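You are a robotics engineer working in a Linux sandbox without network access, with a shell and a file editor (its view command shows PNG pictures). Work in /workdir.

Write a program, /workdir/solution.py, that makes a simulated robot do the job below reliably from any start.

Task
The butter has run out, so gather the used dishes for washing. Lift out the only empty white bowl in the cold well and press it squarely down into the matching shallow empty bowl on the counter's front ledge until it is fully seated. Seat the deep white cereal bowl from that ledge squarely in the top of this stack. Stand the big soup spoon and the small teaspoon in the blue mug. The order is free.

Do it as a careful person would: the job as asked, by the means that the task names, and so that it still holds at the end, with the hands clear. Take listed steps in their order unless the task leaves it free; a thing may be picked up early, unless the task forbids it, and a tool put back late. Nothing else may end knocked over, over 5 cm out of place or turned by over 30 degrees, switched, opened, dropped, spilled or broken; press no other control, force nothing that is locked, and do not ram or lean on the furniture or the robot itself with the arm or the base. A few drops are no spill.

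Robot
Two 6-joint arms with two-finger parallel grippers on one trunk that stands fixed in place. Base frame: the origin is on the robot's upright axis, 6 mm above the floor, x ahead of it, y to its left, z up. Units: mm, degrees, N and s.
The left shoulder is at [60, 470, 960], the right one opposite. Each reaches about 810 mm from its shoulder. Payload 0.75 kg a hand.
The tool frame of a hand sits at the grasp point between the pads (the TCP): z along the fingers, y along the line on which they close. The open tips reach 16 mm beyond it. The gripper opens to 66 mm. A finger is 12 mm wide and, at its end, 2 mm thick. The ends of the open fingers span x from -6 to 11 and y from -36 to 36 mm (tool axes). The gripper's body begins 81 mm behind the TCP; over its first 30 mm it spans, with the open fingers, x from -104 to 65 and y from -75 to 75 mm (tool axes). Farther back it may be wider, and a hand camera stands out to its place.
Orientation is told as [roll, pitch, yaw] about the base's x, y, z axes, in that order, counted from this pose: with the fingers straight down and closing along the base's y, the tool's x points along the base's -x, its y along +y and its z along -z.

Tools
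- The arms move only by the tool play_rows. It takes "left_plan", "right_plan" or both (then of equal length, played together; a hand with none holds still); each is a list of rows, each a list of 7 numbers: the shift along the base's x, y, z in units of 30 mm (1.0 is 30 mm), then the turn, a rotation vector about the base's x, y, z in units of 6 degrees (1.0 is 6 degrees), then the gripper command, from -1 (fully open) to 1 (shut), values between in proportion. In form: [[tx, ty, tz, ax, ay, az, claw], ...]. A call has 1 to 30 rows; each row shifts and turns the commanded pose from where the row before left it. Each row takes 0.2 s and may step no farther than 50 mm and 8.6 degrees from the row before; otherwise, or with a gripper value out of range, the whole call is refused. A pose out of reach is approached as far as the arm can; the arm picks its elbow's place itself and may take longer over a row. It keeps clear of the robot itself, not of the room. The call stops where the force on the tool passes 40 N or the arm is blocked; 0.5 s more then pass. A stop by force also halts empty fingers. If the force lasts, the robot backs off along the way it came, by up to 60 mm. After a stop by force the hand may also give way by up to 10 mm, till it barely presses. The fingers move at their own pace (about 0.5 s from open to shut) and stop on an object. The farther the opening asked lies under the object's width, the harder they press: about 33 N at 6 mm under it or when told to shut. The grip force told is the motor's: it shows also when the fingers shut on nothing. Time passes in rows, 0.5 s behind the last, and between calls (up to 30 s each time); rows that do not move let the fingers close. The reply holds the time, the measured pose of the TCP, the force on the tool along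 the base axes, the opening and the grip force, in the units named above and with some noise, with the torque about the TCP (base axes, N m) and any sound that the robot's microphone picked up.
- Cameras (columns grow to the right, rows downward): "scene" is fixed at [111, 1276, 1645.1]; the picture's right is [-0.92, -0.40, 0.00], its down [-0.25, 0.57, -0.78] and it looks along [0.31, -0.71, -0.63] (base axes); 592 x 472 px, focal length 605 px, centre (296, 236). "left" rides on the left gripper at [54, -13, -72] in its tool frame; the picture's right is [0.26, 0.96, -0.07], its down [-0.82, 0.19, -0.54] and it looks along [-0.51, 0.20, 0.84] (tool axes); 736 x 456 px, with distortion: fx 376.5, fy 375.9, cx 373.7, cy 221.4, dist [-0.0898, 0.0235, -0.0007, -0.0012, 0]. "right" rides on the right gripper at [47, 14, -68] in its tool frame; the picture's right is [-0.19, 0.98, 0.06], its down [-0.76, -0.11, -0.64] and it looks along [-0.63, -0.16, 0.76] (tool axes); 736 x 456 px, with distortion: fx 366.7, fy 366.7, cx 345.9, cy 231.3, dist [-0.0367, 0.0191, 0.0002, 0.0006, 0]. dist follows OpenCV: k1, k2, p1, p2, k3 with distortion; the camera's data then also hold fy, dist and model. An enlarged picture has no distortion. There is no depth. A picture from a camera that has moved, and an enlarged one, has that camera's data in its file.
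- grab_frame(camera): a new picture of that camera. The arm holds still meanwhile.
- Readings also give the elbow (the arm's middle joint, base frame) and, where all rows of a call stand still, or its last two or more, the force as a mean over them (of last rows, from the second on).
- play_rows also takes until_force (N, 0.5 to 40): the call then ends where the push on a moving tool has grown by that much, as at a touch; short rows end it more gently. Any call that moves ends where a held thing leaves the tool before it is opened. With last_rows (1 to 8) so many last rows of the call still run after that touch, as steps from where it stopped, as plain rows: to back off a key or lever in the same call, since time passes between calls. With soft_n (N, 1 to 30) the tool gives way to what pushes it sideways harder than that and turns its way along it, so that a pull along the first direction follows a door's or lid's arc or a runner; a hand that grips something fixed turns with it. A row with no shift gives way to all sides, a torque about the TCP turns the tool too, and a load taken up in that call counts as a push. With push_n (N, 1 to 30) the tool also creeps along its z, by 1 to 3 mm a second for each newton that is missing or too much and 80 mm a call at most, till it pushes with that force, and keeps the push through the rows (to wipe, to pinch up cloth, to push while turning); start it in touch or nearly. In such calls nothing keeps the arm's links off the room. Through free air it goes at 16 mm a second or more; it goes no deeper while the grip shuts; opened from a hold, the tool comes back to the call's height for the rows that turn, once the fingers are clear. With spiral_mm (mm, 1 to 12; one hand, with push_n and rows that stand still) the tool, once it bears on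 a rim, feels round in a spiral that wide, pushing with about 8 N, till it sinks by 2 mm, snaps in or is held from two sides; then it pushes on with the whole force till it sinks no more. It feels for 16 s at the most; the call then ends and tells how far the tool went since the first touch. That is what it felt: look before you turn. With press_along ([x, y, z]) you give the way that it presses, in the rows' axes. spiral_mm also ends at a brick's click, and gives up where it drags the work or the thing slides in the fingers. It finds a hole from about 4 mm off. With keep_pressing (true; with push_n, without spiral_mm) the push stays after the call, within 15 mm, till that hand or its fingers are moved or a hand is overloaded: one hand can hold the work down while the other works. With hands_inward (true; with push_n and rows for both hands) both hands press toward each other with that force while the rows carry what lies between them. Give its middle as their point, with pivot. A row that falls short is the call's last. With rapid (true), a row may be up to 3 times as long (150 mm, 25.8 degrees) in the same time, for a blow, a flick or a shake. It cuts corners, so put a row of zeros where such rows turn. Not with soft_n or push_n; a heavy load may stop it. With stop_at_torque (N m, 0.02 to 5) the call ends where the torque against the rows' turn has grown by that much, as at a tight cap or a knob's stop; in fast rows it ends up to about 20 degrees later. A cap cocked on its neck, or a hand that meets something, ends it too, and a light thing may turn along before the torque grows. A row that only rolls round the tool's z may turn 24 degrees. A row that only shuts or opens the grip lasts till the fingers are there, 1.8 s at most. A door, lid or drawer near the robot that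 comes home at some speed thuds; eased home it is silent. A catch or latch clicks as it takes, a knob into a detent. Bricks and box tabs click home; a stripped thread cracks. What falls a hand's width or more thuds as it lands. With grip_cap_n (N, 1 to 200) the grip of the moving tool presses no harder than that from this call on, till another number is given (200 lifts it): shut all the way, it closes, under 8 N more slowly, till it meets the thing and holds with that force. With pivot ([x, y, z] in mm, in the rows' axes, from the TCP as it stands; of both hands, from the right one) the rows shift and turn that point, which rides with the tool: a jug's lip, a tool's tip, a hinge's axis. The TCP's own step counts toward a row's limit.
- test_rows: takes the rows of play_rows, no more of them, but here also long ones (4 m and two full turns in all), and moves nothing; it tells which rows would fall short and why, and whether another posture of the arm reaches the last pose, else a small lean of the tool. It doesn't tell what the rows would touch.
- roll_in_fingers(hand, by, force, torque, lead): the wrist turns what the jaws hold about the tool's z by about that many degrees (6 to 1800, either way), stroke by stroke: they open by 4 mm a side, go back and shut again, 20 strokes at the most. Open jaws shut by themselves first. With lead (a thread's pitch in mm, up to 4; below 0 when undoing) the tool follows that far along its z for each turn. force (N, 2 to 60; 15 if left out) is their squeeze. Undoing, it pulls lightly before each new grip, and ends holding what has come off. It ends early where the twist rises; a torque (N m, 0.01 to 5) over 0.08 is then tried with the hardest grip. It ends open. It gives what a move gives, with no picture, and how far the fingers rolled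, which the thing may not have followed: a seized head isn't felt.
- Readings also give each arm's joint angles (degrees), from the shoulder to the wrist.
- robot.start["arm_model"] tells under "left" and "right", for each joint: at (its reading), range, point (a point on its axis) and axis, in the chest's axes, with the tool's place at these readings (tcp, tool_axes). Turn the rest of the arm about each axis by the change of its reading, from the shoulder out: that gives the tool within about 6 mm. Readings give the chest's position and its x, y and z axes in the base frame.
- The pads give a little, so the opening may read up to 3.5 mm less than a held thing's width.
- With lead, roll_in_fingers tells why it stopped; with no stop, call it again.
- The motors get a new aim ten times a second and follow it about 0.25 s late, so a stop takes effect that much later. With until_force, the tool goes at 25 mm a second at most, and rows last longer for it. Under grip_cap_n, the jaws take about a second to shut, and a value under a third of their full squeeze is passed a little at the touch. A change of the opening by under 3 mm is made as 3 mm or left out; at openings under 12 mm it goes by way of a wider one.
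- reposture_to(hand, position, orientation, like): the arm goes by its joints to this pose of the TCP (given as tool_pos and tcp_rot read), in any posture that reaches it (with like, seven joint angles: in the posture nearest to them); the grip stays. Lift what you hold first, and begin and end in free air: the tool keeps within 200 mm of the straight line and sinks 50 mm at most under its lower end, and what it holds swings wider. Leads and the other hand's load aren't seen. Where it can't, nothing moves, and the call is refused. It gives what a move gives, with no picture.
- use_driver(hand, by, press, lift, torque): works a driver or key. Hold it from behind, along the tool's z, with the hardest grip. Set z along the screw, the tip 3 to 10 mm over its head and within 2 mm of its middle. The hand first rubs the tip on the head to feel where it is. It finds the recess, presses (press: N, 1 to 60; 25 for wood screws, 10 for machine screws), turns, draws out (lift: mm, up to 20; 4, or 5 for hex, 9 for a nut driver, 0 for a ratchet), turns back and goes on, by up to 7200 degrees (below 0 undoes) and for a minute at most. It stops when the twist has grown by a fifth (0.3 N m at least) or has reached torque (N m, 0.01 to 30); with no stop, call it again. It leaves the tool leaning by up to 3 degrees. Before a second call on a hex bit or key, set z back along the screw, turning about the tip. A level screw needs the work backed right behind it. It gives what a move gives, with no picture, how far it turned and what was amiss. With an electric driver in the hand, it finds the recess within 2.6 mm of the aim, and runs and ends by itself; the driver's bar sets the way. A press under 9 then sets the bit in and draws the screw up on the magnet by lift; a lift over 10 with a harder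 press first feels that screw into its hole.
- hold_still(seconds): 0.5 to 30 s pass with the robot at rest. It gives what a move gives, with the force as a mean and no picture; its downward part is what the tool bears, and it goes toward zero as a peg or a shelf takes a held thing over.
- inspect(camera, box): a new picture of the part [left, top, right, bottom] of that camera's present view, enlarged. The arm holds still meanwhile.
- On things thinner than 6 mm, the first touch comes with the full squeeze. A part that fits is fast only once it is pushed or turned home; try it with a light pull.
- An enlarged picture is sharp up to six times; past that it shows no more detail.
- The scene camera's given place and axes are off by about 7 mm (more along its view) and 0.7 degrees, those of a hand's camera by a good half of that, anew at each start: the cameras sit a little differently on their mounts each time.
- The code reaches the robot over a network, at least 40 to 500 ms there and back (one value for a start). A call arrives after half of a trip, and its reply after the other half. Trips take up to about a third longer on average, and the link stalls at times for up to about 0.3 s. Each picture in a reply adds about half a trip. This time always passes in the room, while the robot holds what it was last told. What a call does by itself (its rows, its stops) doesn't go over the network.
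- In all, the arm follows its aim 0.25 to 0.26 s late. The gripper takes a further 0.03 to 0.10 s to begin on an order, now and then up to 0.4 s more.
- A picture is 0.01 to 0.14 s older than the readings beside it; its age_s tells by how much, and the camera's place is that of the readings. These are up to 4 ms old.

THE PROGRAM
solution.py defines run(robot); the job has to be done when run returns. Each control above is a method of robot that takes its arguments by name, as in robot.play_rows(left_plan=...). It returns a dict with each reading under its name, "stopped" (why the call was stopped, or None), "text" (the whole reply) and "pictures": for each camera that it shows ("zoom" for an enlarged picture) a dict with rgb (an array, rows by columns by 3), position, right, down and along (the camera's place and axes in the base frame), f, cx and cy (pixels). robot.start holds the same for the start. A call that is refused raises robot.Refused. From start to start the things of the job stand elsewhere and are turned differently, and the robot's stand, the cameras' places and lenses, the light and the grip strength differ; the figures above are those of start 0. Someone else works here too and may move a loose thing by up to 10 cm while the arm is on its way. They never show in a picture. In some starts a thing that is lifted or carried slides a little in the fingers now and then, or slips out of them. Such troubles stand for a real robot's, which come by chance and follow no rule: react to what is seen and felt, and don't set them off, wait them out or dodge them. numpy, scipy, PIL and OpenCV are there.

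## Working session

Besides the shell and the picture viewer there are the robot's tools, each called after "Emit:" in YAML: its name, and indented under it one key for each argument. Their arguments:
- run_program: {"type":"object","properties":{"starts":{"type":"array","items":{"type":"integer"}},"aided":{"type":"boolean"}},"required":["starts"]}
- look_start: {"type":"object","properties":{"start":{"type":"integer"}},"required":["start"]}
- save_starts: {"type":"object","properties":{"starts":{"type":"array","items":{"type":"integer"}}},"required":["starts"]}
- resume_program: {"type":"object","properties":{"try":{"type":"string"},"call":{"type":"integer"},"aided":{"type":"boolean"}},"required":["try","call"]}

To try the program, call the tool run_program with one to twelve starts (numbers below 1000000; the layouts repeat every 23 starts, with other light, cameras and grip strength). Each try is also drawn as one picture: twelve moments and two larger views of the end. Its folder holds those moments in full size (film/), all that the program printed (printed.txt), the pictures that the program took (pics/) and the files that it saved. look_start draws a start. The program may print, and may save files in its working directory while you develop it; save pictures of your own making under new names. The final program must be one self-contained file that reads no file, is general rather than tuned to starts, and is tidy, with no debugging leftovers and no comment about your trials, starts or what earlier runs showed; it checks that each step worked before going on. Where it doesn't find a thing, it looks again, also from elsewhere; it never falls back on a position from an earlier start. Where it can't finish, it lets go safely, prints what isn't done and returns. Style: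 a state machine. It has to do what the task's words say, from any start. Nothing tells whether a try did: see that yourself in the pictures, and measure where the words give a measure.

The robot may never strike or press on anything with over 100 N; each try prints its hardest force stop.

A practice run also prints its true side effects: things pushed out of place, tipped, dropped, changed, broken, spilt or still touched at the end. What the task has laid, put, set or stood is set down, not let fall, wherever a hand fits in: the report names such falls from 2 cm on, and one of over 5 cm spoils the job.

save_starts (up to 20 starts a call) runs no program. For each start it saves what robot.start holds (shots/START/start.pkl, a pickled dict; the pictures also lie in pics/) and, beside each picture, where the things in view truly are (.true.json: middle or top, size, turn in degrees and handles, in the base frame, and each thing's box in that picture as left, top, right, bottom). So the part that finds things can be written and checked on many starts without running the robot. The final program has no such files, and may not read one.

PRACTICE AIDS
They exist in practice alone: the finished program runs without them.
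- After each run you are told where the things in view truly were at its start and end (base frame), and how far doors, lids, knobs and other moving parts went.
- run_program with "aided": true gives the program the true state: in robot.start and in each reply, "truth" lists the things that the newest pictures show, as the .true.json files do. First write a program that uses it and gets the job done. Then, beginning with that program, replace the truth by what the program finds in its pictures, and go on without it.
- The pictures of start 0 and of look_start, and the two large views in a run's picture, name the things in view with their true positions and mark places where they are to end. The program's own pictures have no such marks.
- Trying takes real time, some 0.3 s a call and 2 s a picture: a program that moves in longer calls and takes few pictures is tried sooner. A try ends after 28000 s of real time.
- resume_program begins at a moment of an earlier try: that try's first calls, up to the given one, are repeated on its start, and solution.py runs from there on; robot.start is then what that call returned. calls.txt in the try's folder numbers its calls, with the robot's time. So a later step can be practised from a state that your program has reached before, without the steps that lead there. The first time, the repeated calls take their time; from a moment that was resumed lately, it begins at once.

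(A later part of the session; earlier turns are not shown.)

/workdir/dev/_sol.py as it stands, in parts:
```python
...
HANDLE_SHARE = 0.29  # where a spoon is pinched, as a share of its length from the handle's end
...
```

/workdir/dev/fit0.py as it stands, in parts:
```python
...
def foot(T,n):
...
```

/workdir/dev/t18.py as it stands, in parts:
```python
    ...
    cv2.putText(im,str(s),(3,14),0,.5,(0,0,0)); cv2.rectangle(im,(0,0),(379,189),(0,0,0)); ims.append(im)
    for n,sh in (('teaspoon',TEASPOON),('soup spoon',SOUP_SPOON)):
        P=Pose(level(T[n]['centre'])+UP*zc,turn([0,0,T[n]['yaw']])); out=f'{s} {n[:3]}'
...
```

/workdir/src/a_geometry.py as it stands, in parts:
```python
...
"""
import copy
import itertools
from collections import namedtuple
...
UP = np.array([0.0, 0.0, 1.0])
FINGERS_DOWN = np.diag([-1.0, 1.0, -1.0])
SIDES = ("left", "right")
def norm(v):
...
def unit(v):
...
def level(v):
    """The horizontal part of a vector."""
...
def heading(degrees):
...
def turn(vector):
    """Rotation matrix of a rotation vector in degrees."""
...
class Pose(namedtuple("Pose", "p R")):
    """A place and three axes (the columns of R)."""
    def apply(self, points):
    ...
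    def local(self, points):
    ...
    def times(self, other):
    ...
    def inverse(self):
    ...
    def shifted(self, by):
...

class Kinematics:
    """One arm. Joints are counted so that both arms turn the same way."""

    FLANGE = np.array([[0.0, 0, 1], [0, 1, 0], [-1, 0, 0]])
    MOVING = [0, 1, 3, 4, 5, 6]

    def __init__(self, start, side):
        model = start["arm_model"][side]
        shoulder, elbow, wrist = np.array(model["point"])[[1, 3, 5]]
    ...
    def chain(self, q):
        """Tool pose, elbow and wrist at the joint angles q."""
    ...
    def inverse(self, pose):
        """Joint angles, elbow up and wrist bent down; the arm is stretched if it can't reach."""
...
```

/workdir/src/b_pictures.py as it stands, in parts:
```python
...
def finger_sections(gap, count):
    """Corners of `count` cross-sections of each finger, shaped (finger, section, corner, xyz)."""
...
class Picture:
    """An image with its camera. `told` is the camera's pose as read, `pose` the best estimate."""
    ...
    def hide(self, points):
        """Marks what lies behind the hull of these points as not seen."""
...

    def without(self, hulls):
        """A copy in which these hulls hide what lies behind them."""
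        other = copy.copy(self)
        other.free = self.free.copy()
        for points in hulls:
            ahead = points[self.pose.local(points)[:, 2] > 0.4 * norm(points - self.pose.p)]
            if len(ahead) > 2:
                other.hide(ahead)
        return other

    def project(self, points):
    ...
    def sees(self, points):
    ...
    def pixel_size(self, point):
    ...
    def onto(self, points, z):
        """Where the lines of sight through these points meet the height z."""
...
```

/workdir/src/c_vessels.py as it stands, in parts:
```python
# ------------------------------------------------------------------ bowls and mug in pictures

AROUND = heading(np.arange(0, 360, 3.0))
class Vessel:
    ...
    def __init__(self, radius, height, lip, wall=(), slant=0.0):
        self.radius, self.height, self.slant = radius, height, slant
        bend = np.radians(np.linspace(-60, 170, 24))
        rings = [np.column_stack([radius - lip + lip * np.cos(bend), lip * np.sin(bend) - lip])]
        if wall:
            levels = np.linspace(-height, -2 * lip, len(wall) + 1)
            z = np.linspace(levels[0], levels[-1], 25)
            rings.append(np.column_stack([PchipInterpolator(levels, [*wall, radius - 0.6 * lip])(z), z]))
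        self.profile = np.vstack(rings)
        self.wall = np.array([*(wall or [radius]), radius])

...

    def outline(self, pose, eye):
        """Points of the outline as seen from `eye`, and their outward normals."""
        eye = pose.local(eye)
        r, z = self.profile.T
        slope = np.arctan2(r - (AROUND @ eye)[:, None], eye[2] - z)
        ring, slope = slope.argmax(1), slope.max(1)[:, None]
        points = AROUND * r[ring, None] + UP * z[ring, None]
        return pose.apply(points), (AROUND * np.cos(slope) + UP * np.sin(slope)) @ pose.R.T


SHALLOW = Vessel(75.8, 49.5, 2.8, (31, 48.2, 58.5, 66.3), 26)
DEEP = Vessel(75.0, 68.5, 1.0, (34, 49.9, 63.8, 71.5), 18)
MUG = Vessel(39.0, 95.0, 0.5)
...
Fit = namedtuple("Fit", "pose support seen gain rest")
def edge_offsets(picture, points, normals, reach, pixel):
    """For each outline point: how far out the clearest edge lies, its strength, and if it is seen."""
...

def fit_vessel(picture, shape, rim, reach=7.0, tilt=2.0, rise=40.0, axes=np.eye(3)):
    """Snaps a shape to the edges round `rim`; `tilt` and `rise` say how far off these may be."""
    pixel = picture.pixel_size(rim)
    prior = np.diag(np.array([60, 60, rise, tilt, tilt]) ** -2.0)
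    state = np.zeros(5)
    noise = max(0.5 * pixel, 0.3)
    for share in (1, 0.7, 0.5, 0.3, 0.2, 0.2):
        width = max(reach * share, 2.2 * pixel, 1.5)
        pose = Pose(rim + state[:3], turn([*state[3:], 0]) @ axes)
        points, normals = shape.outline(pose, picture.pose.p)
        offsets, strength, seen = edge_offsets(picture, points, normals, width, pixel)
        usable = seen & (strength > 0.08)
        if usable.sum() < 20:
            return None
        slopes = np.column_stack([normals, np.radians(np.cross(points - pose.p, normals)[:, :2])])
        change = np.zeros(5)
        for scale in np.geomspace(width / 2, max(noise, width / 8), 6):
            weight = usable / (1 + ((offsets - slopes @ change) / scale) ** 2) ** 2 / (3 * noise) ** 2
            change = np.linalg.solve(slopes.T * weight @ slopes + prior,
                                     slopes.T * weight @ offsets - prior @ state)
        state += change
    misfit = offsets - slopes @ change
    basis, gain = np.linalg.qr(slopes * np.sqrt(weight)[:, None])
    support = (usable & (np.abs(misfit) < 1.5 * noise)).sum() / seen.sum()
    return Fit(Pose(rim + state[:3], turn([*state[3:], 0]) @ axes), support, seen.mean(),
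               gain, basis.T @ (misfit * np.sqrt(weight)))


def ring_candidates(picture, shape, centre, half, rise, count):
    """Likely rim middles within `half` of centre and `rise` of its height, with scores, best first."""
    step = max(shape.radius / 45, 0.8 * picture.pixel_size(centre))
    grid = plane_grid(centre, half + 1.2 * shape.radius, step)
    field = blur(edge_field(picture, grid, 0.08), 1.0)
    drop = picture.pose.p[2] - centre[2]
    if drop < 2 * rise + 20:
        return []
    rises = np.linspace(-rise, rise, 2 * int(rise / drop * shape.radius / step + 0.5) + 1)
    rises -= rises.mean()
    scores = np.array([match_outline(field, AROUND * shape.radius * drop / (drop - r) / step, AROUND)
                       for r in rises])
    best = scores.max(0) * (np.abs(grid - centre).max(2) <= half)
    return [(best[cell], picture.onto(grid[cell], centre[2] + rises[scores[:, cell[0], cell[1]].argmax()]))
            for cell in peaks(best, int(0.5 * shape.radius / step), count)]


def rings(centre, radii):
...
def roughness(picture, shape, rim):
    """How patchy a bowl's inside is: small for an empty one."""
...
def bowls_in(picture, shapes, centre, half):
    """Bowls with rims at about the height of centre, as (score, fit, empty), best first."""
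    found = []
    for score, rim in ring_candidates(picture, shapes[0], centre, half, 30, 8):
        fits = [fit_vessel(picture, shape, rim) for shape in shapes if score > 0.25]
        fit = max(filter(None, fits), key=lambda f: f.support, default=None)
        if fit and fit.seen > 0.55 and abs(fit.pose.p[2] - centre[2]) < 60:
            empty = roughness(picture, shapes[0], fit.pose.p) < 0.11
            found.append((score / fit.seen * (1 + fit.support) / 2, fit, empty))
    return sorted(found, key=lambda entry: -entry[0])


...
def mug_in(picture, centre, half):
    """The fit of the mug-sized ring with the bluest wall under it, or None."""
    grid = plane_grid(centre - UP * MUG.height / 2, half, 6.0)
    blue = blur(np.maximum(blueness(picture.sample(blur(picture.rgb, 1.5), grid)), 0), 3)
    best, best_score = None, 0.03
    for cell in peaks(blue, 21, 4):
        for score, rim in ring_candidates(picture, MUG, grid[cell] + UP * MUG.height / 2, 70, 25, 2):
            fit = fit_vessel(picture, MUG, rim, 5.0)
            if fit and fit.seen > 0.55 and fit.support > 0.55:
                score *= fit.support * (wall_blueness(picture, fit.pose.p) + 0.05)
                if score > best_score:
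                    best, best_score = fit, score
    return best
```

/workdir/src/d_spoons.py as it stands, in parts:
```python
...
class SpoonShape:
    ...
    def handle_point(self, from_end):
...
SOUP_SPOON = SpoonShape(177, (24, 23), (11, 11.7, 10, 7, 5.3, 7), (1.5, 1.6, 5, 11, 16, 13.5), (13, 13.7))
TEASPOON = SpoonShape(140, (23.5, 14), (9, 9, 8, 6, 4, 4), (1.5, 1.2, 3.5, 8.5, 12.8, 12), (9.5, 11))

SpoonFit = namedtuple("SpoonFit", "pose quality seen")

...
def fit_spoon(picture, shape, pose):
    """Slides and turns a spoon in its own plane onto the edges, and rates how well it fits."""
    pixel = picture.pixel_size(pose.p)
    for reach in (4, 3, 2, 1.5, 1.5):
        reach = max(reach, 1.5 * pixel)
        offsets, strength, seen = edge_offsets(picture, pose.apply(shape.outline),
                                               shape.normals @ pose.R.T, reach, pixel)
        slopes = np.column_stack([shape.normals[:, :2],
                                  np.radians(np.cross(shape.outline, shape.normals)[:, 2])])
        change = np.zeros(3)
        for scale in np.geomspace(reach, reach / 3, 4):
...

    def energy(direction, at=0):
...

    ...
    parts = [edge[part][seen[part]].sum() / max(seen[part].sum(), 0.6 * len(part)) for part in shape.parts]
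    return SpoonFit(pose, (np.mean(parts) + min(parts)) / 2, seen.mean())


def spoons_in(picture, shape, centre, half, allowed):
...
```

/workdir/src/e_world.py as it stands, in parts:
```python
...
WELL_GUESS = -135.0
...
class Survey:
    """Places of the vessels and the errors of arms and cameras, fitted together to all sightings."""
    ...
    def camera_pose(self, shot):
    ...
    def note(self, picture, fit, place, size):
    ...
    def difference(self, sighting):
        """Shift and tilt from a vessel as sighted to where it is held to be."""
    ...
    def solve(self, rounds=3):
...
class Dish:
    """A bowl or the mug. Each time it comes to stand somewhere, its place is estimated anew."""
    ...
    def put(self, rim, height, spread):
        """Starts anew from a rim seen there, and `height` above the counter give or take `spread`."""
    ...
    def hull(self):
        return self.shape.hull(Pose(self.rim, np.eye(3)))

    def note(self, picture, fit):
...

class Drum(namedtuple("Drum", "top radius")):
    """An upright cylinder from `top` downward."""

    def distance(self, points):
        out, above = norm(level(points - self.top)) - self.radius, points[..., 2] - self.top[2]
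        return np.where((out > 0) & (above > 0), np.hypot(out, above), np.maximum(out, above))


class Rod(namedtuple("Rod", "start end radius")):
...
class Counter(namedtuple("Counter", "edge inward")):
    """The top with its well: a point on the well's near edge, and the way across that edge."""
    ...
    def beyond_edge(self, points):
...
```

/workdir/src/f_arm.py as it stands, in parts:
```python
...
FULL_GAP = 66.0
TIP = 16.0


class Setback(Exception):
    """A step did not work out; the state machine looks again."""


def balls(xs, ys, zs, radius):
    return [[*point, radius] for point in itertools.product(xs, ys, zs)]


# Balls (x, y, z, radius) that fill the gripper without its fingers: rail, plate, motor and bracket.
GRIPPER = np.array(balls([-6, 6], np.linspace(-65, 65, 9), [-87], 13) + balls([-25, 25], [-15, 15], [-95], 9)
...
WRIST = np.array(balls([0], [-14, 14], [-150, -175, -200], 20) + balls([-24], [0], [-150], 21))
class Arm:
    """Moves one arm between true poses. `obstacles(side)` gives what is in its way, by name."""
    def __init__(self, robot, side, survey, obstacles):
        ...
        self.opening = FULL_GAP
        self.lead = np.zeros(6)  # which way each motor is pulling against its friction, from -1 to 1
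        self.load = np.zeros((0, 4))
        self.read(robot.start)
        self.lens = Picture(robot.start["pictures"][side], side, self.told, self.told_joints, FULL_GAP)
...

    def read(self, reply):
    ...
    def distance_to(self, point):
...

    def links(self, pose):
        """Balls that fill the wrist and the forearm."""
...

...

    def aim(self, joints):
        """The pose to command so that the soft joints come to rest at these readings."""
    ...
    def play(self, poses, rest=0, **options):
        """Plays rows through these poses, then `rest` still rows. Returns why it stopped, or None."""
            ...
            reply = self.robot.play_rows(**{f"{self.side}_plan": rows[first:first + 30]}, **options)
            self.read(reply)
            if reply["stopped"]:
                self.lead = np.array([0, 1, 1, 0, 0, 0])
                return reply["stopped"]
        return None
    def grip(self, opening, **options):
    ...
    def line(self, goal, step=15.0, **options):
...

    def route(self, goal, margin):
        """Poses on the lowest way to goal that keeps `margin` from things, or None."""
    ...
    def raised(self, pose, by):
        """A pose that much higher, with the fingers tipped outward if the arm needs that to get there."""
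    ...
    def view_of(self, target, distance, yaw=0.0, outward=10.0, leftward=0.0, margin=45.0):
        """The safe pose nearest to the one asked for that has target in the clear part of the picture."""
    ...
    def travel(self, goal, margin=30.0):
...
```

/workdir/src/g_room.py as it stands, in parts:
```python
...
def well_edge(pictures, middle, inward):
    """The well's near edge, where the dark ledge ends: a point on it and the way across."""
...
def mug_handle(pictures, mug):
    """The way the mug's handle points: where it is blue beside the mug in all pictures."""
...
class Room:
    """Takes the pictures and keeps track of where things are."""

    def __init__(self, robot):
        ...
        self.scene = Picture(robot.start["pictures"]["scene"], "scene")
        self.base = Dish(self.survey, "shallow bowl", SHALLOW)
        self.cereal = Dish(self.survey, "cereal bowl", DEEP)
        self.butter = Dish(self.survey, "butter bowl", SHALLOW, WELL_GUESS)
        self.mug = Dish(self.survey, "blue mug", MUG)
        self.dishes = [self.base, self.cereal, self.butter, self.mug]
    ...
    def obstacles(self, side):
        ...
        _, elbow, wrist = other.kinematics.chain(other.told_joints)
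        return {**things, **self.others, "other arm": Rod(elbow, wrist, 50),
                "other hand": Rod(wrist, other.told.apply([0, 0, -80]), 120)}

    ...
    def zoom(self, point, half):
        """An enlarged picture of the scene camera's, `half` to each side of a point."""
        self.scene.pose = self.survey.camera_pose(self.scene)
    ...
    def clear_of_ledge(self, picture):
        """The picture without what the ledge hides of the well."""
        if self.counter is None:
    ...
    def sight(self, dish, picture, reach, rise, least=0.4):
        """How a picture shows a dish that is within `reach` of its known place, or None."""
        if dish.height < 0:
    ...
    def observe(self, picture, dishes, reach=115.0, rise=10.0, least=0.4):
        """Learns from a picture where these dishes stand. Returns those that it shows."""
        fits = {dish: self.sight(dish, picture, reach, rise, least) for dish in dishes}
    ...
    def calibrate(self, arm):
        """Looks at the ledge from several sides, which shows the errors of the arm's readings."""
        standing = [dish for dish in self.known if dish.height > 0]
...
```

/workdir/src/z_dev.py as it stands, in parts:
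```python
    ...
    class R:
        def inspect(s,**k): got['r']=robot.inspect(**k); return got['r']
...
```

```bash
cd /workdir && python - <<'EOF'
def sub(p,a,b,n=1):
    s=open(p).read(); assert a in s,(p,a); open(p,'w').write(s.replace(a,b) if n==0 else s.replace(a,b,n))
def between(p,a,b,new):
    s=open(p).read(); i=s.index(a); j=s.index(b,i) if b else len(s); open(p,'w').write(s[:i]+new+s[j:])
open('dev/ed.py','w').write('''
def sub(p,a,b,n=1):
    p='/workdir/src/'+p; s=open(p).read(); assert a in s,(p,a); open(p,'w').write(s.replace(a,b) if n==0 else s.replace(a,b,n))
def between(p,a,b,new):
    p='/workdir/src/'+p; s=open(p).read(); i=s.index(a); j=s.index(b,i) if b else len(s); open(p,'w').write(s[:i]+new+s[j:])
''')
sub('src/a_geometry.py','import copy\n','import contextlib\nimport copy\n')
sub('src/a_geometry.py','''class Kinematics:''','''def upright(point):
    return Pose(point, np.eye(3))


class Kinematics:''')
p='src/c_vessels.py'
between(p,"        self.wall = np.array","    def outline",'''        radii = [*(wall or [radius]), radius]
        self.skin = np.vstack([AROUND[::5] * r + UP * z
                               for r, z in zip(radii, np.linspace(-height, 0, len(radii)))])

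    def nested_in(self, lower, rise):
        """The shape of a stack: this one in another, with its rim `rise` higher."""
        stack = copy.copy(self)
        stack.height = lower.height + rise
        stack.profile = np.vstack([self.profile, lower.profile - [0, rise]])
        stack.skin = np.vstack([self.skin, lower.skin - UP * rise])
        return stack

''')
between(p,"def fit_vessel","def ring_candidates",'''def fit_vessel(picture, shape, guess, reach=7.0, shift=(60, 60, 40), tilt=2.0, pivot=None):
    """Snaps a shape to the edges round a pose that may be off by `shift`, and by `tilt` about a pivot."""
    pivot = guess.p if pivot is None else pivot
    pixel = picture.pixel_size(guess.p)
    noise = max(0.5 * pixel, 0.3)
    prior = np.diag(np.array([*shift, tilt, tilt]) ** -2.0)
    pose, state = guess, np.zeros(5)
    for share in (1, 0.7, 0.5, 0.3, 0.2, 0.2):
        width = max(reach * share, 2.2 * pixel, 1.5)
        points, normals = shape.outline(pose, picture.pose.p)
        offsets, strength, seen = edge_offsets(picture, points, normals, width, pixel)
        usable = seen & (strength > 0.08)
        if usable.sum() < 20:
            return None
        levers = np.cross(points - pivot - state[:3], normals)
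        slopes, change = np.column_stack([normals, np.radians(levers[:, :2])]), np.zeros(5)
        for scale in np.geomspace(width / 2, max(noise, width / 8), 6):
            weight = usable / (1 + ((offsets - slopes @ change) / scale) ** 2) ** 2 / (3 * noise) ** 2
            change = np.linalg.solve(slopes.T * weight @ slopes + prior,
                                     slopes.T * weight @ offsets - prior @ state)
        state += change
        pose = Pose(pivot + state[:3], turn([*state[3:], 0])).times(guess.shifted(-pivot))
    misfit = offsets - slopes @ change
    basis, gain = np.linalg.qr(slopes * np.sqrt(weight)[:, None])
    support = (usable & (np.abs(misfit) < 1.5 * noise)).sum() / seen.sum()
    return Fit(pose, support, seen.mean(), gain, basis.T @ (misfit * np.sqrt(weight)))


def fit_tilted(picture, shape, guess, pivot, shift):
    """The best fit of a shape that may have swung any way about a pivot, or None."""
    swings = np.vstack([np.zeros(3), 7 * AROUND[::20], 15 * AROUND[::12], 24 * AROUND[::8]])
    fits = [fit_vessel(picture, shape, Pose(pivot, turn(swing)).times(guess.shifted(-pivot)), 9, shift, 8, pivot)
            for swing in swings]
    return max((fit for fit in fits if fit and fit.seen > 0.3 and fit.support > 0.5),
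               key=lambda fit: (fit.support - 0.3) * fit.seen, default=None)


''')
sub(p,"fit_vessel(picture, shape, rim) for","fit_vessel(picture, shape, upright(rim)) for")
sub(p,"fit_vessel(picture, MUG, rim, 5.0)","fit_vessel(picture, MUG, upright(rim), 5.0)")
p='src/d_spoons.py'
sub(p,'SpoonFit = namedtuple("SpoonFit", "pose quality seen")','''# `quality` rates the edges all round the outline, `handle` those in view along both sides of the handle.
SpoonFit = namedtuple("SpoonFit", "pose quality handle")''')
sub(p,"    return SpoonFit(pose, (np.mean(parts) + min(parts)) / 2, seen.mean())",'''    handle = min(edge[part][seen[part]].sum() / max(seen[part].sum(), 12) for part in shape.parts[::2])
    return SpoonFit(pose, (np.mean(parts) + min(parts)) / 2, handle)''')
p='src/e_world.py'
sub(p,"        return self.shape.hull(Pose(self.rim, np.eye(3)))","        return self.rim + self.shape.skin")
sub(p,'''class Drum(''','''class Spoon:
    """A spoon; its pose is None while it isn't known where it is."""

    def __init__(self, name, shape):
        self.name, self.shape, self.pose, self.in_mug = name, shape, None, False

    @property
    def hull(self):
        return self.pose.apply(self.shape.outline + 4 * self.shape.normals)

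    @property
    def rod(self):
        return Rod(*self.pose.apply([self.shape.handle_point(0), self.shape.tip]), 0.6 * self.shape.head[1])


class Drum(''')
sub(p,'''    def distance(self, points):
        inside = np.minimum(self.beyond_edge(points),
                            self.WELL_SIDE - np.abs((points - self.edge) @ self.along))
        above = points[..., 2] - self.edge[2]
''','''    def over_well(self, points):
        return np.minimum(self.beyond_edge(points), self.WELL_SIDE - np.abs((points - self.edge) @ self.along))

    def bears(self, points):
        """Whether the top lies under these points, give or take a little."""
        return (self.over_well(points) < 15) & (self.beyond_edge(points) > -self.LEDGE_DEPTH - 25)

    def distance(self, points):
        inside, above = self.over_well(points), points[..., 2] - self.edge[2]
''')
p='src/b_pictures.py'
sub(p,'''    def without(self, hulls):''','''    def hide_balls(self, balls):
        for ball in balls:
            pixel = np.clip(self.project(ball[:3]), -4000, 4000).astype(int)
            cv2.circle(self.free, pixel.tolist(), int(min(ball[3] / self.pixel_size(ball[:3]), 500)), 0, -1)

    def without(self, hulls):''')
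p='src/f_arm.py'
sub(p,'''class Setback(Exception):
    """A step did not work out; the state machine looks again."""
''','''class Setback(Exception):
    """A step did not work out; the state machine looks again."""


class Slip(Setback):
    """What the fingers held is gone."""
''')
between(p,"    def links(self","    def aim(",'''    def body(self, pose):
        """Balls that fill the gripper, the wrist and the forearm."""
        _, elbow, wrist = self.kinematics.chain(self.kinematics.inverse(pose))
        hinge = unit(np.cross(wrist - elbow, pose.R[:, 2]))
        frame = Pose(pose.p, np.column_stack([np.cross(hinge, pose.R[:, 2]), hinge, pose.R[:, 2]]))
        forearm = np.column_stack([np.linspace(elbow, wrist, 13)[:-1], np.full(12, 27)])
        return np.vstack([placed(self.gripper, pose), placed(WRIST, frame), forearm])

    def clearance(self, poses, obstacles, gap=None, touching=()):
        """Least distance to the obstacles, for each pose. Fingers and load may meet those in `touching`."""
        fingers = finger_sections(self.gap if gap is None else gap, 7).reshape(-1, 3)
        held = np.pad(np.vstack([fingers, self.load]), ((0, 0), (0, 1)))
        parts = np.array([np.vstack([placed(held, pose), self.body(pose)]) for pose in poses])
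        least = np.full(len(poses), np.inf)
        for name, thing in obstacles.items():
            gaps = thing.distance(parts[..., :3]) - parts[..., 3]
            least = np.minimum(least, gaps[:, len(held) if name in touching else 0:].min(1))
        return least

''')
sub(p,'''# Balls (x, y, z, radius) that fill the gripper''','''def placed(some_balls, pose):
    return np.column_stack([pose.apply(some_balls[:, :3]), some_balls[:, 3]])


# Balls (x, y, z, radius) that fill the gripper''')
sub(p,"        self.load = np.zeros((0, 4))\n","        self.load = NO_LOAD  # points all over what the fingers hold, in the tool frame\n")
sub(p,"TIP = 16.0\n","TIP = 16.0\nNO_LOAD = np.zeros((0, 3))\n")
sub(p,'''            self.read(reply)
            if reply["stopped"]:''','''            self.read(reply)
            if len(self.load) and self.gap < 0.8:
                raise Slip(f"the {self.side} hand has lost its hold")
            if reply["stopped"]:''')
sub(p,'''    def route(self''','''    def lower(self, goal, heights):
        """Comes down over a pose in stages. Returns False as soon as something holds the tool up."""
        lagging = False
        for height in heights:
            self.line(self.raised(goal, height), 20)
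            lagged, lagging = lagging, self.pose.p[2] - goal.p[2] - height > 5
            if lagged and lagging:
                return False
        return not lagging or self.lower(goal, [height] * 2)

    def press(self, force, seconds):
        """Creeps straight down until the tool bears on something with that force."""
        return self.play([], rest=round(seconds / 0.2), push_n=force, press_along=[0, 0, -1])

    def lift(self, heights):
        start = self.pose
        for height in heights:
            self.line(self.raised(start, height), 12)

    def let_go(self, opening, back):
        """Opens the fingers a little and draws them back along themselves."""
        self.load = NO_LOAD
        self.grip(opening)
        self.line(self.pose.shifted(-self.pose.R[:, 2] * back), 6)

    def route(self''')
EOF
cat > /tmp/room_tail.py <<'EOF'
class Room:
    """Takes the pictures and keeps track of where things are."""

    def __init__(self, robot):
        self.robot = robot
        self.survey = Survey({side: Kinematics(robot.start, side) for side in SIDES})
        self.arms = {side: Arm(robot, side, self.survey, self.obstacles) for side in SIDES}
        self.scene = Picture(robot.start["pictures"]["scene"], "scene")
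        self.base = Dish(self.survey, "shallow bowl", SHALLOW)
        self.cereal = Dish(self.survey, "cereal bowl", DEEP)
        self.butter = Dish(self.survey, "butter bowl", SHALLOW, WELL_GUESS)
        self.mug = Dish(self.survey, "blue mug", MUG)
        self.dishes = [self.base, self.cereal, self.butter, self.mug]
        self.spoons = [Spoon("teaspoon", TEASPOON), Spoon("soup spoon", SOUP_SPOON)]
        self.stack = self.base
        self.counter, self.handle, self.others, self.calibrated = None, None, {}, []

    @property
    def known(self):
        return [dish for dish in self.dishes if dish.known]

    @property
    def on_ledge(self):
        return [dish for dish in self.known if dish.height > 0]

    def on_counter(self, point):
        return level(point) + UP * self.survey.counter

    def things(self):
        """The shapes of the loose things, by name."""
        things = {dish.name: Drum(dish.rim, dish.shape.radius) for dish in self.known}
        things.update({spoon.name: spoon.rod for spoon in self.spoons if spoon.pose})
        if self.mug.known and self.handle is not None:
            for down in (22, 45, 66):
                root = self.mug.rim - UP * down + self.handle * (MUG.radius + 12)
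                things["handle", down] = Rod(root, root + self.handle * 13, 15)
        return {**things, **self.others}

    def obstacles(self, side):
        other = next(arm for arm in self.arms.values() if arm.side != side)
        _, elbow, wrist = other.kinematics.chain(other.told_joints)
        return {**self.things(), "counter": self.counter or Drum(self.on_counter(UP), 5000),
                "other arm": Rod(elbow, wrist, 50), "other hand": Rod(wrist, other.told.apply([0, 0, -80]), 120)}

    def shoot(self, camera, box=None):
        if box:
            data = self.robot.inspect(camera=camera, box=box)["pictures"]["zoom"]
        else:
            data = self.robot.grab_frame(camera=camera)["pictures"][camera]
        arm = self.arms.get(camera)
        picture = Picture(data, camera, arm.told, arm.told_joints, arm.gap) if arm else Picture(data, camera)
        picture.pose = self.survey.camera_pose(picture)
        if camera == "scene":
            for arm in self.arms.values():
                picture.hide_balls(arm.body(arm.pose) + [0, 0, 0, 5])
                for finger in arm.pose.apply(finger_sections(arm.gap, 4)):
                    picture.hide(np.vstack(finger))
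        return picture

    def zoom(self, point, half):
        """An enlarged picture of the scene camera's, `half` to each side of a point."""
        self.scene.pose = self.survey.camera_pose(self.scene)
        reach = np.minimum(half / self.scene.pixel_size(point) / self.scene.size[1], 0.49) * self.scene.size
        middle = np.clip(self.scene.project(point), reach, self.scene.size - reach)
        return self.shoot("scene", [int(v) for v in (*(middle - reach), *(middle + reach))])

    def look(self, arm, target, distance, *angles):
        if not len(arm.load):
            arm.opening = FULL_GAP
        arm.travel(arm.view_of(target, distance, *angles))
        return self.shoot(arm.side)

    def park(self, arm):
        rest = Pose(arm.kinematics.shoulder + [240, 0, 200], FINGERS_DOWN)
        if norm(arm.pose.p - rest.p) > 25:
            arm.travel(rest, 50)

    def use(self, arm):
        """Makes an arm ready for work, with the other one out of its way."""
        for other in self.arms.values():
            if other is not arm:
                self.park(other)
        if self.calibrated and arm not in self.calibrated:
            self.calibrate(arm)
        return arm

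    def nearest_arm(self, *points):
        return min(self.arms.values(),
                   key=lambda arm: max(map(arm.distance_to, points)) - 150 * (arm in self.calibrated))

    def sweep(self, targets):
        """Yields a hand's picture of each of these places that can be viewed, and the place."""
        for target in targets:
            arm = self.nearest_arm(target)
            if arm.distance_to(target) < 850:
                yield self.look(self.use(arm), target, 330), target

    def is_free(self, rim, dish):
        return all(norm(level(rim - other.rim)) > 0.8 * (dish.shape.radius + other.shape.radius)
                   or abs(rim[2] - other.rim[2]) > 90 for other in self.known if other is not dish)

    def spot_dishes(self, picture, centre, half, dishes):
        """Searches a picture for those of the dishes whose places aren't known."""
        for dish in dishes:
            if dish.known:
                continue
            if self.stack.known and picture.camera == "scene":
                centre, half = self.stack.rim, 520
            at = self.on_counter(centre) + UP * dish.height
            if dish is self.mug:
                fits = filter(None, [mug_in(picture, at, half)])
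            elif dish.height < 0:
                fits = [fit for score, fit, empty in bowls_in(picture, [SHALLOW], at, half)
                        if empty and score > 0.25 and self.is_free(picture.onto(fit.pose.p, at[2] + 145), dish)]
            else:
                fits = [fit for score, fit, _ in bowls_in(picture, [SHALLOW, DEEP], at, half) if score > 0.42]
            for fit in fits:
                if not dish.known and self.is_free(fit.pose.p, dish):
                    dish.put(fit.pose.p, dish.height, 2 if dish is self.mug else 15)
                    dish.note(picture, fit)
        self.survey.solve()
        return all(dish.known for dish in dishes)

    def seek_dishes(self, dishes):
        """Searches for dishes with the scene camera, and then with the hands' from place to place."""
        ahead = np.array([500.0, 0, 0])
        if self.spot_dishes(self.shoot("scene"), ahead, 1000, dishes):
            return
        places = [self.on_counter(arm.kinematics.shoulder + heading(way) * far)
                  for arm in self.arms.values() for way in (-40, 0, 40) for far in (400, 600)]
        near = self.known[0].rim if self.known else ahead
        for picture, place in self.sweep(sorted(places, key=lambda place: norm(place - near))):
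            if self.spot_dishes(picture, place, 350, dishes):
                return
        raise Setback("not found: " + ", ".join(dish.name for dish in dishes if not dish.known))

    def clear_of_ledge(self, picture):
        """The picture without what the ledge hides of the well."""
        if self.counter is None:
            return picture
        tile = np.array([[0, 0], [0, 40], [-150, 0], [-150, 40]]) + [2, 0]
        axes = np.array([self.counter.inward, self.counter.along])
        return picture.without([self.counter.edge + (tile + [0, y]) @ axes for y in range(-240, 240, 40)])

    def sight(self, dish, picture, reach, rise, least):
        """How a picture shows a dish that is within `reach` of its known place, or None."""
        if dish.height < 0:
            picture = self.clear_of_ledge(picture)
        if picture.sees(rings(dish.rim, [dish.shape.radius])).mean() < least - reach / 300:
            return None
        for _, rim in ring_candidates(picture, dish.shape, dish.rim, reach, rise, 3):
            fit = fit_vessel(picture, dish.shape, upright(rim), shift=(60, 60, rise))
            if (fit and fit.seen > least and fit.support > 0.65 and self.is_free(fit.pose.p, dish)
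                    and abs(fit.pose.p[2] - dish.rim[2]) < 2 * rise + 10
                    and (dish.height > 0 or roughness(picture, dish.shape, fit.pose.p) < 0.11)):
                return fit
        return None

    def observe(self, picture, dishes, reach=115.0, rise=10.0, least=0.4):
        """Learns from a picture where these dishes stand. Returns those that it shows."""
        fits = {dish: self.sight(dish, picture, reach, rise, least) for dish in dishes}
        notes = {dish: dish.note(picture, fit) for dish, fit in fits.items() if fit}
        self.survey.solve()
        for dish, sighting in notes.items():
            if norm(np.cross(self.survey.difference(sighting)[:3], unit(dish.rim - picture.pose.p))) > 5:
                self.survey.sightings = [s for s in self.survey.sightings if s is not sighting]
                dish.put(sighting.fit.pose.p, dish.height, 2)
                dish.note(picture, sighting.fit)
                self.survey.solve()
                if dish is self.mug and self.handle is not None:
                    self.handle = mug_handle([picture], dish)
        picture.pose = self.survey.camera_pose(picture)
        return list(notes)

    def locate(self, dish, arm):
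        """Finds a dish afresh: about where it was, else wherever it is. Returns the hand's picture of it."""
        for view in ((300, 0, 10, 0), (330, 0, 20, 20), (330, 0, 10, -10)):
            picture = self.look(arm, dish.rim, *view)
            if dish in self.observe(picture, self.known):
                return picture
            if not self.observe(self.zoom(dish.rim, 220), [dish], 160):
                dish.known = False
                self.seek_dishes([dish])
        raise Setback(f"the {dish.name} is not seen clearly")

    def stands_still(self, dish, picture):
        """Whether a picture shows enough of a dish's outline just where it is known to be."""
        fit = fit_vessel(self.clear_of_ledge(picture) if dish.height < 0 else picture,
                         dish.shape, upright(dish.rim), 7, (2, 2, 0.5), 0.3)
        return bool(fit) and fit.support > 0.6 and norm(fit.pose.p - dish.rim) < 6

    def calibrate(self, arm):
        """Looks at the ledge from several sides, which shows the errors of the arm's readings."""
        dishes = sorted(self.on_ledge, key=lambda dish: abs(arm.distance_to(dish.rim) - 450))
        dishes = dishes[:1] + [dish for dish in dishes[1:] if arm.distance_to(dish.rim) < 750]
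        pictures, sightings = [], 0
        for k, view in enumerate(((330, 0, 15, 0), (300, 65, 0, 20), (270, 110, 30, 0),
                                  (280, -10, -5, -22), (270, -75, 25, -10), (250, 0, 35, 15))):
            with contextlib.suppress(Setback):
                pictures.append(self.look(arm, dishes[k % len(dishes)].rim, *view))
                sightings += len(self.observe(pictures[-1], self.on_ledge, 115, 30 if sightings < 4 else 10))
        if sightings < 3:
            raise Setback(f"the {arm.side} camera doesn't see the dishes")
        for picture in pictures:
            picture.pose = self.survey.camera_pose(picture)
        self.calibrated.append(arm)
        return pictures

    def tell_bowls_apart(self):
        """Of the two bowls on the ledge, the one with the higher rim is the cereal bowl."""
        if self.base.height > self.cereal.height:
            bowls, rims = (self.base, self.cereal), (self.cereal.rim, self.base.rim)
            self.survey.sightings = [s for s in self.survey.sightings if s.size not in [b.name for b in bowls]]
            for bowl, rim in zip(bowls, rims):
                bowl.put(rim, bowl.shape.height, 15)
            for bowl in bowls:
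                self.observe(self.zoom(bowl.rim, 120), [bowl], 40, 25)
            return True
        return False

    def map_out(self):
        """Finds the dishes, the well's edge and the mug's handle."""
        self.seek_dishes(self.dishes)
        for dish in self.dishes:
            self.observe(self.zoom(dish.rim, dish.shape.radius + 45), [dish], 60, 25)
        self.tell_bowls_apart()
        pictures = self.calibrate(self.use(self.nearest_arm(self.butter.rim)))
        if self.tell_bowls_apart():
            for picture in pictures:
                self.observe(picture, [self.base, self.cereal])
        for dish in self.on_ledge:
            dish.stand_on_counter()
        self.survey.solve()
        for picture in pictures:
            picture.pose = self.survey.camera_pose(picture)
        self.counter = Counter(*well_edge([p.without([dish.hull for dish in self.on_ledge]) for p in pictures],
                                          self.on_counter(self.butter.rim),
                                          self.butter.rim - (self.base.rim + self.cereal.rim) / 2))
        self.handle = mug_handle(pictures, self.mug)

    def spot_food(self, picture):
        """Notes the filled bowls round the butter bowl, and the trays at its foot."""
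        rim = self.butter.rim
        self.others["food"] = Drum(rim - UP * 10, 1000)
        picture = self.clear_of_ledge(picture).without([dish.hull for dish in self.known])
        for k, (score, other) in enumerate(ring_candidates(picture, SHALLOW, rim, 230, 2, 3)):
            if score > 0.2 and norm(other - rim) > 1.9 * SHALLOW.radius:
                self.others["heaped bowl", k] = Drum(other + UP * 35, SHALLOW.radius)

    def held_bowl(self, arm, shape, held):
        """How the scene camera shows a bowl to sit in a hand, or None; it also finds the stack again."""
        guess = arm.pose.times(held)
        picture = self.zoom((guess.p + self.stack.rim) / 2, 170)
        fit = fit_tilted(picture.without([dish.hull for dish in self.on_ledge]), shape, guess, arm.pose.p, (1, 1, 1))
        hull = (fit.pose if fit else guess).apply(shape.skin * 1.05)
        seen = self.observe(picture.without([hull]), [self.stack], least=0.25)
        return (arm.pose.inverse().times(fit.pose) if fit else None), bool(seen)

    def spot_spoons(self, picture, centre, half, spoons):
        """Searches a picture for these spoons lying on the counter. Returns those that it shows."""
        others = [spoon for spoon in self.spoons if spoon.pose and spoon not in spoons]
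        picture = picture.without([thing.hull for thing in self.on_ledge + others])
        fits = [(fit, spoon) for spoon in spoons
                for fit in spoons_in(picture, spoon.shape, self.on_counter(centre), half, self.counter.bears)]
        found = []
        for fit, spoon in sorted(fits, key=lambda entry: -entry[0].quality):
            if (fit.quality > 0.5 and spoon not in found
                    and all(other.rod.distance(fit.pose.p) > 5 for other in found)):
                spoon.pose = fit.pose
                found.append(spoon)
        return found

    def seek_spoon(self, wanted):
        """Searches along the ledge, from the mug outward, until a spoon is found."""
        counter = self.counter
        middle = self.on_counter(self.mug.rim - counter.inward * counter.beyond_edge(self.mug.rim))
        away = counter.along * np.sign((self.mug.rim - self.stack.rim) @ counter.along)
        places = [middle + away * aside - counter.inward * counter.LEDGE_DEPTH * share
                  for aside, share in ((60, 0.75), (190, 0.3), (-100, 0.75), (280, 0.7), (0, 0.2), (420, 0.4),
                                       (200, -0.2), (-300, 0.7), (-250, 0.2), (-520, 0.5))]
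        for picture, place in self.sweep(places):
            self.observe(picture, self.on_ledge)
            if wanted in self.spot_spoons(picture, place, 200, [s for s in self.spoons if not s.pose]):
                return
        raise Setback(f"the {wanted.name} is not found")

    def sight_handle(self, spoon, picture):
        """Corrects a spoon's place sideways from a close picture. Returns whether its handle is there."""
        fit = max((fit_spoon(picture, spoon.shape, spoon.pose.shifted(spoon.pose.R[:, 1] * aside))
                   for aside in (-10, -5, 0, 5, 10)), key=lambda fit: fit.handle)
        if fit.handle < 0.4:
            return False
        point = spoon.shape.handle_point(HANDLE_SHARE * spoon.shape.length)
        spoon.pose = spoon.pose.shifted(spoon.pose.R[:, 1] * spoon.pose.local(fit.pose.apply(point))[1])
        return True


EOF
python - <<'EOF'
import sys; sys.path.insert(0,'/workdir/dev')
from ed import *
between('g_room.py','class Room:',None,open('/tmp/room_tail.py').read())
EOF
```

```text
(no output)
```

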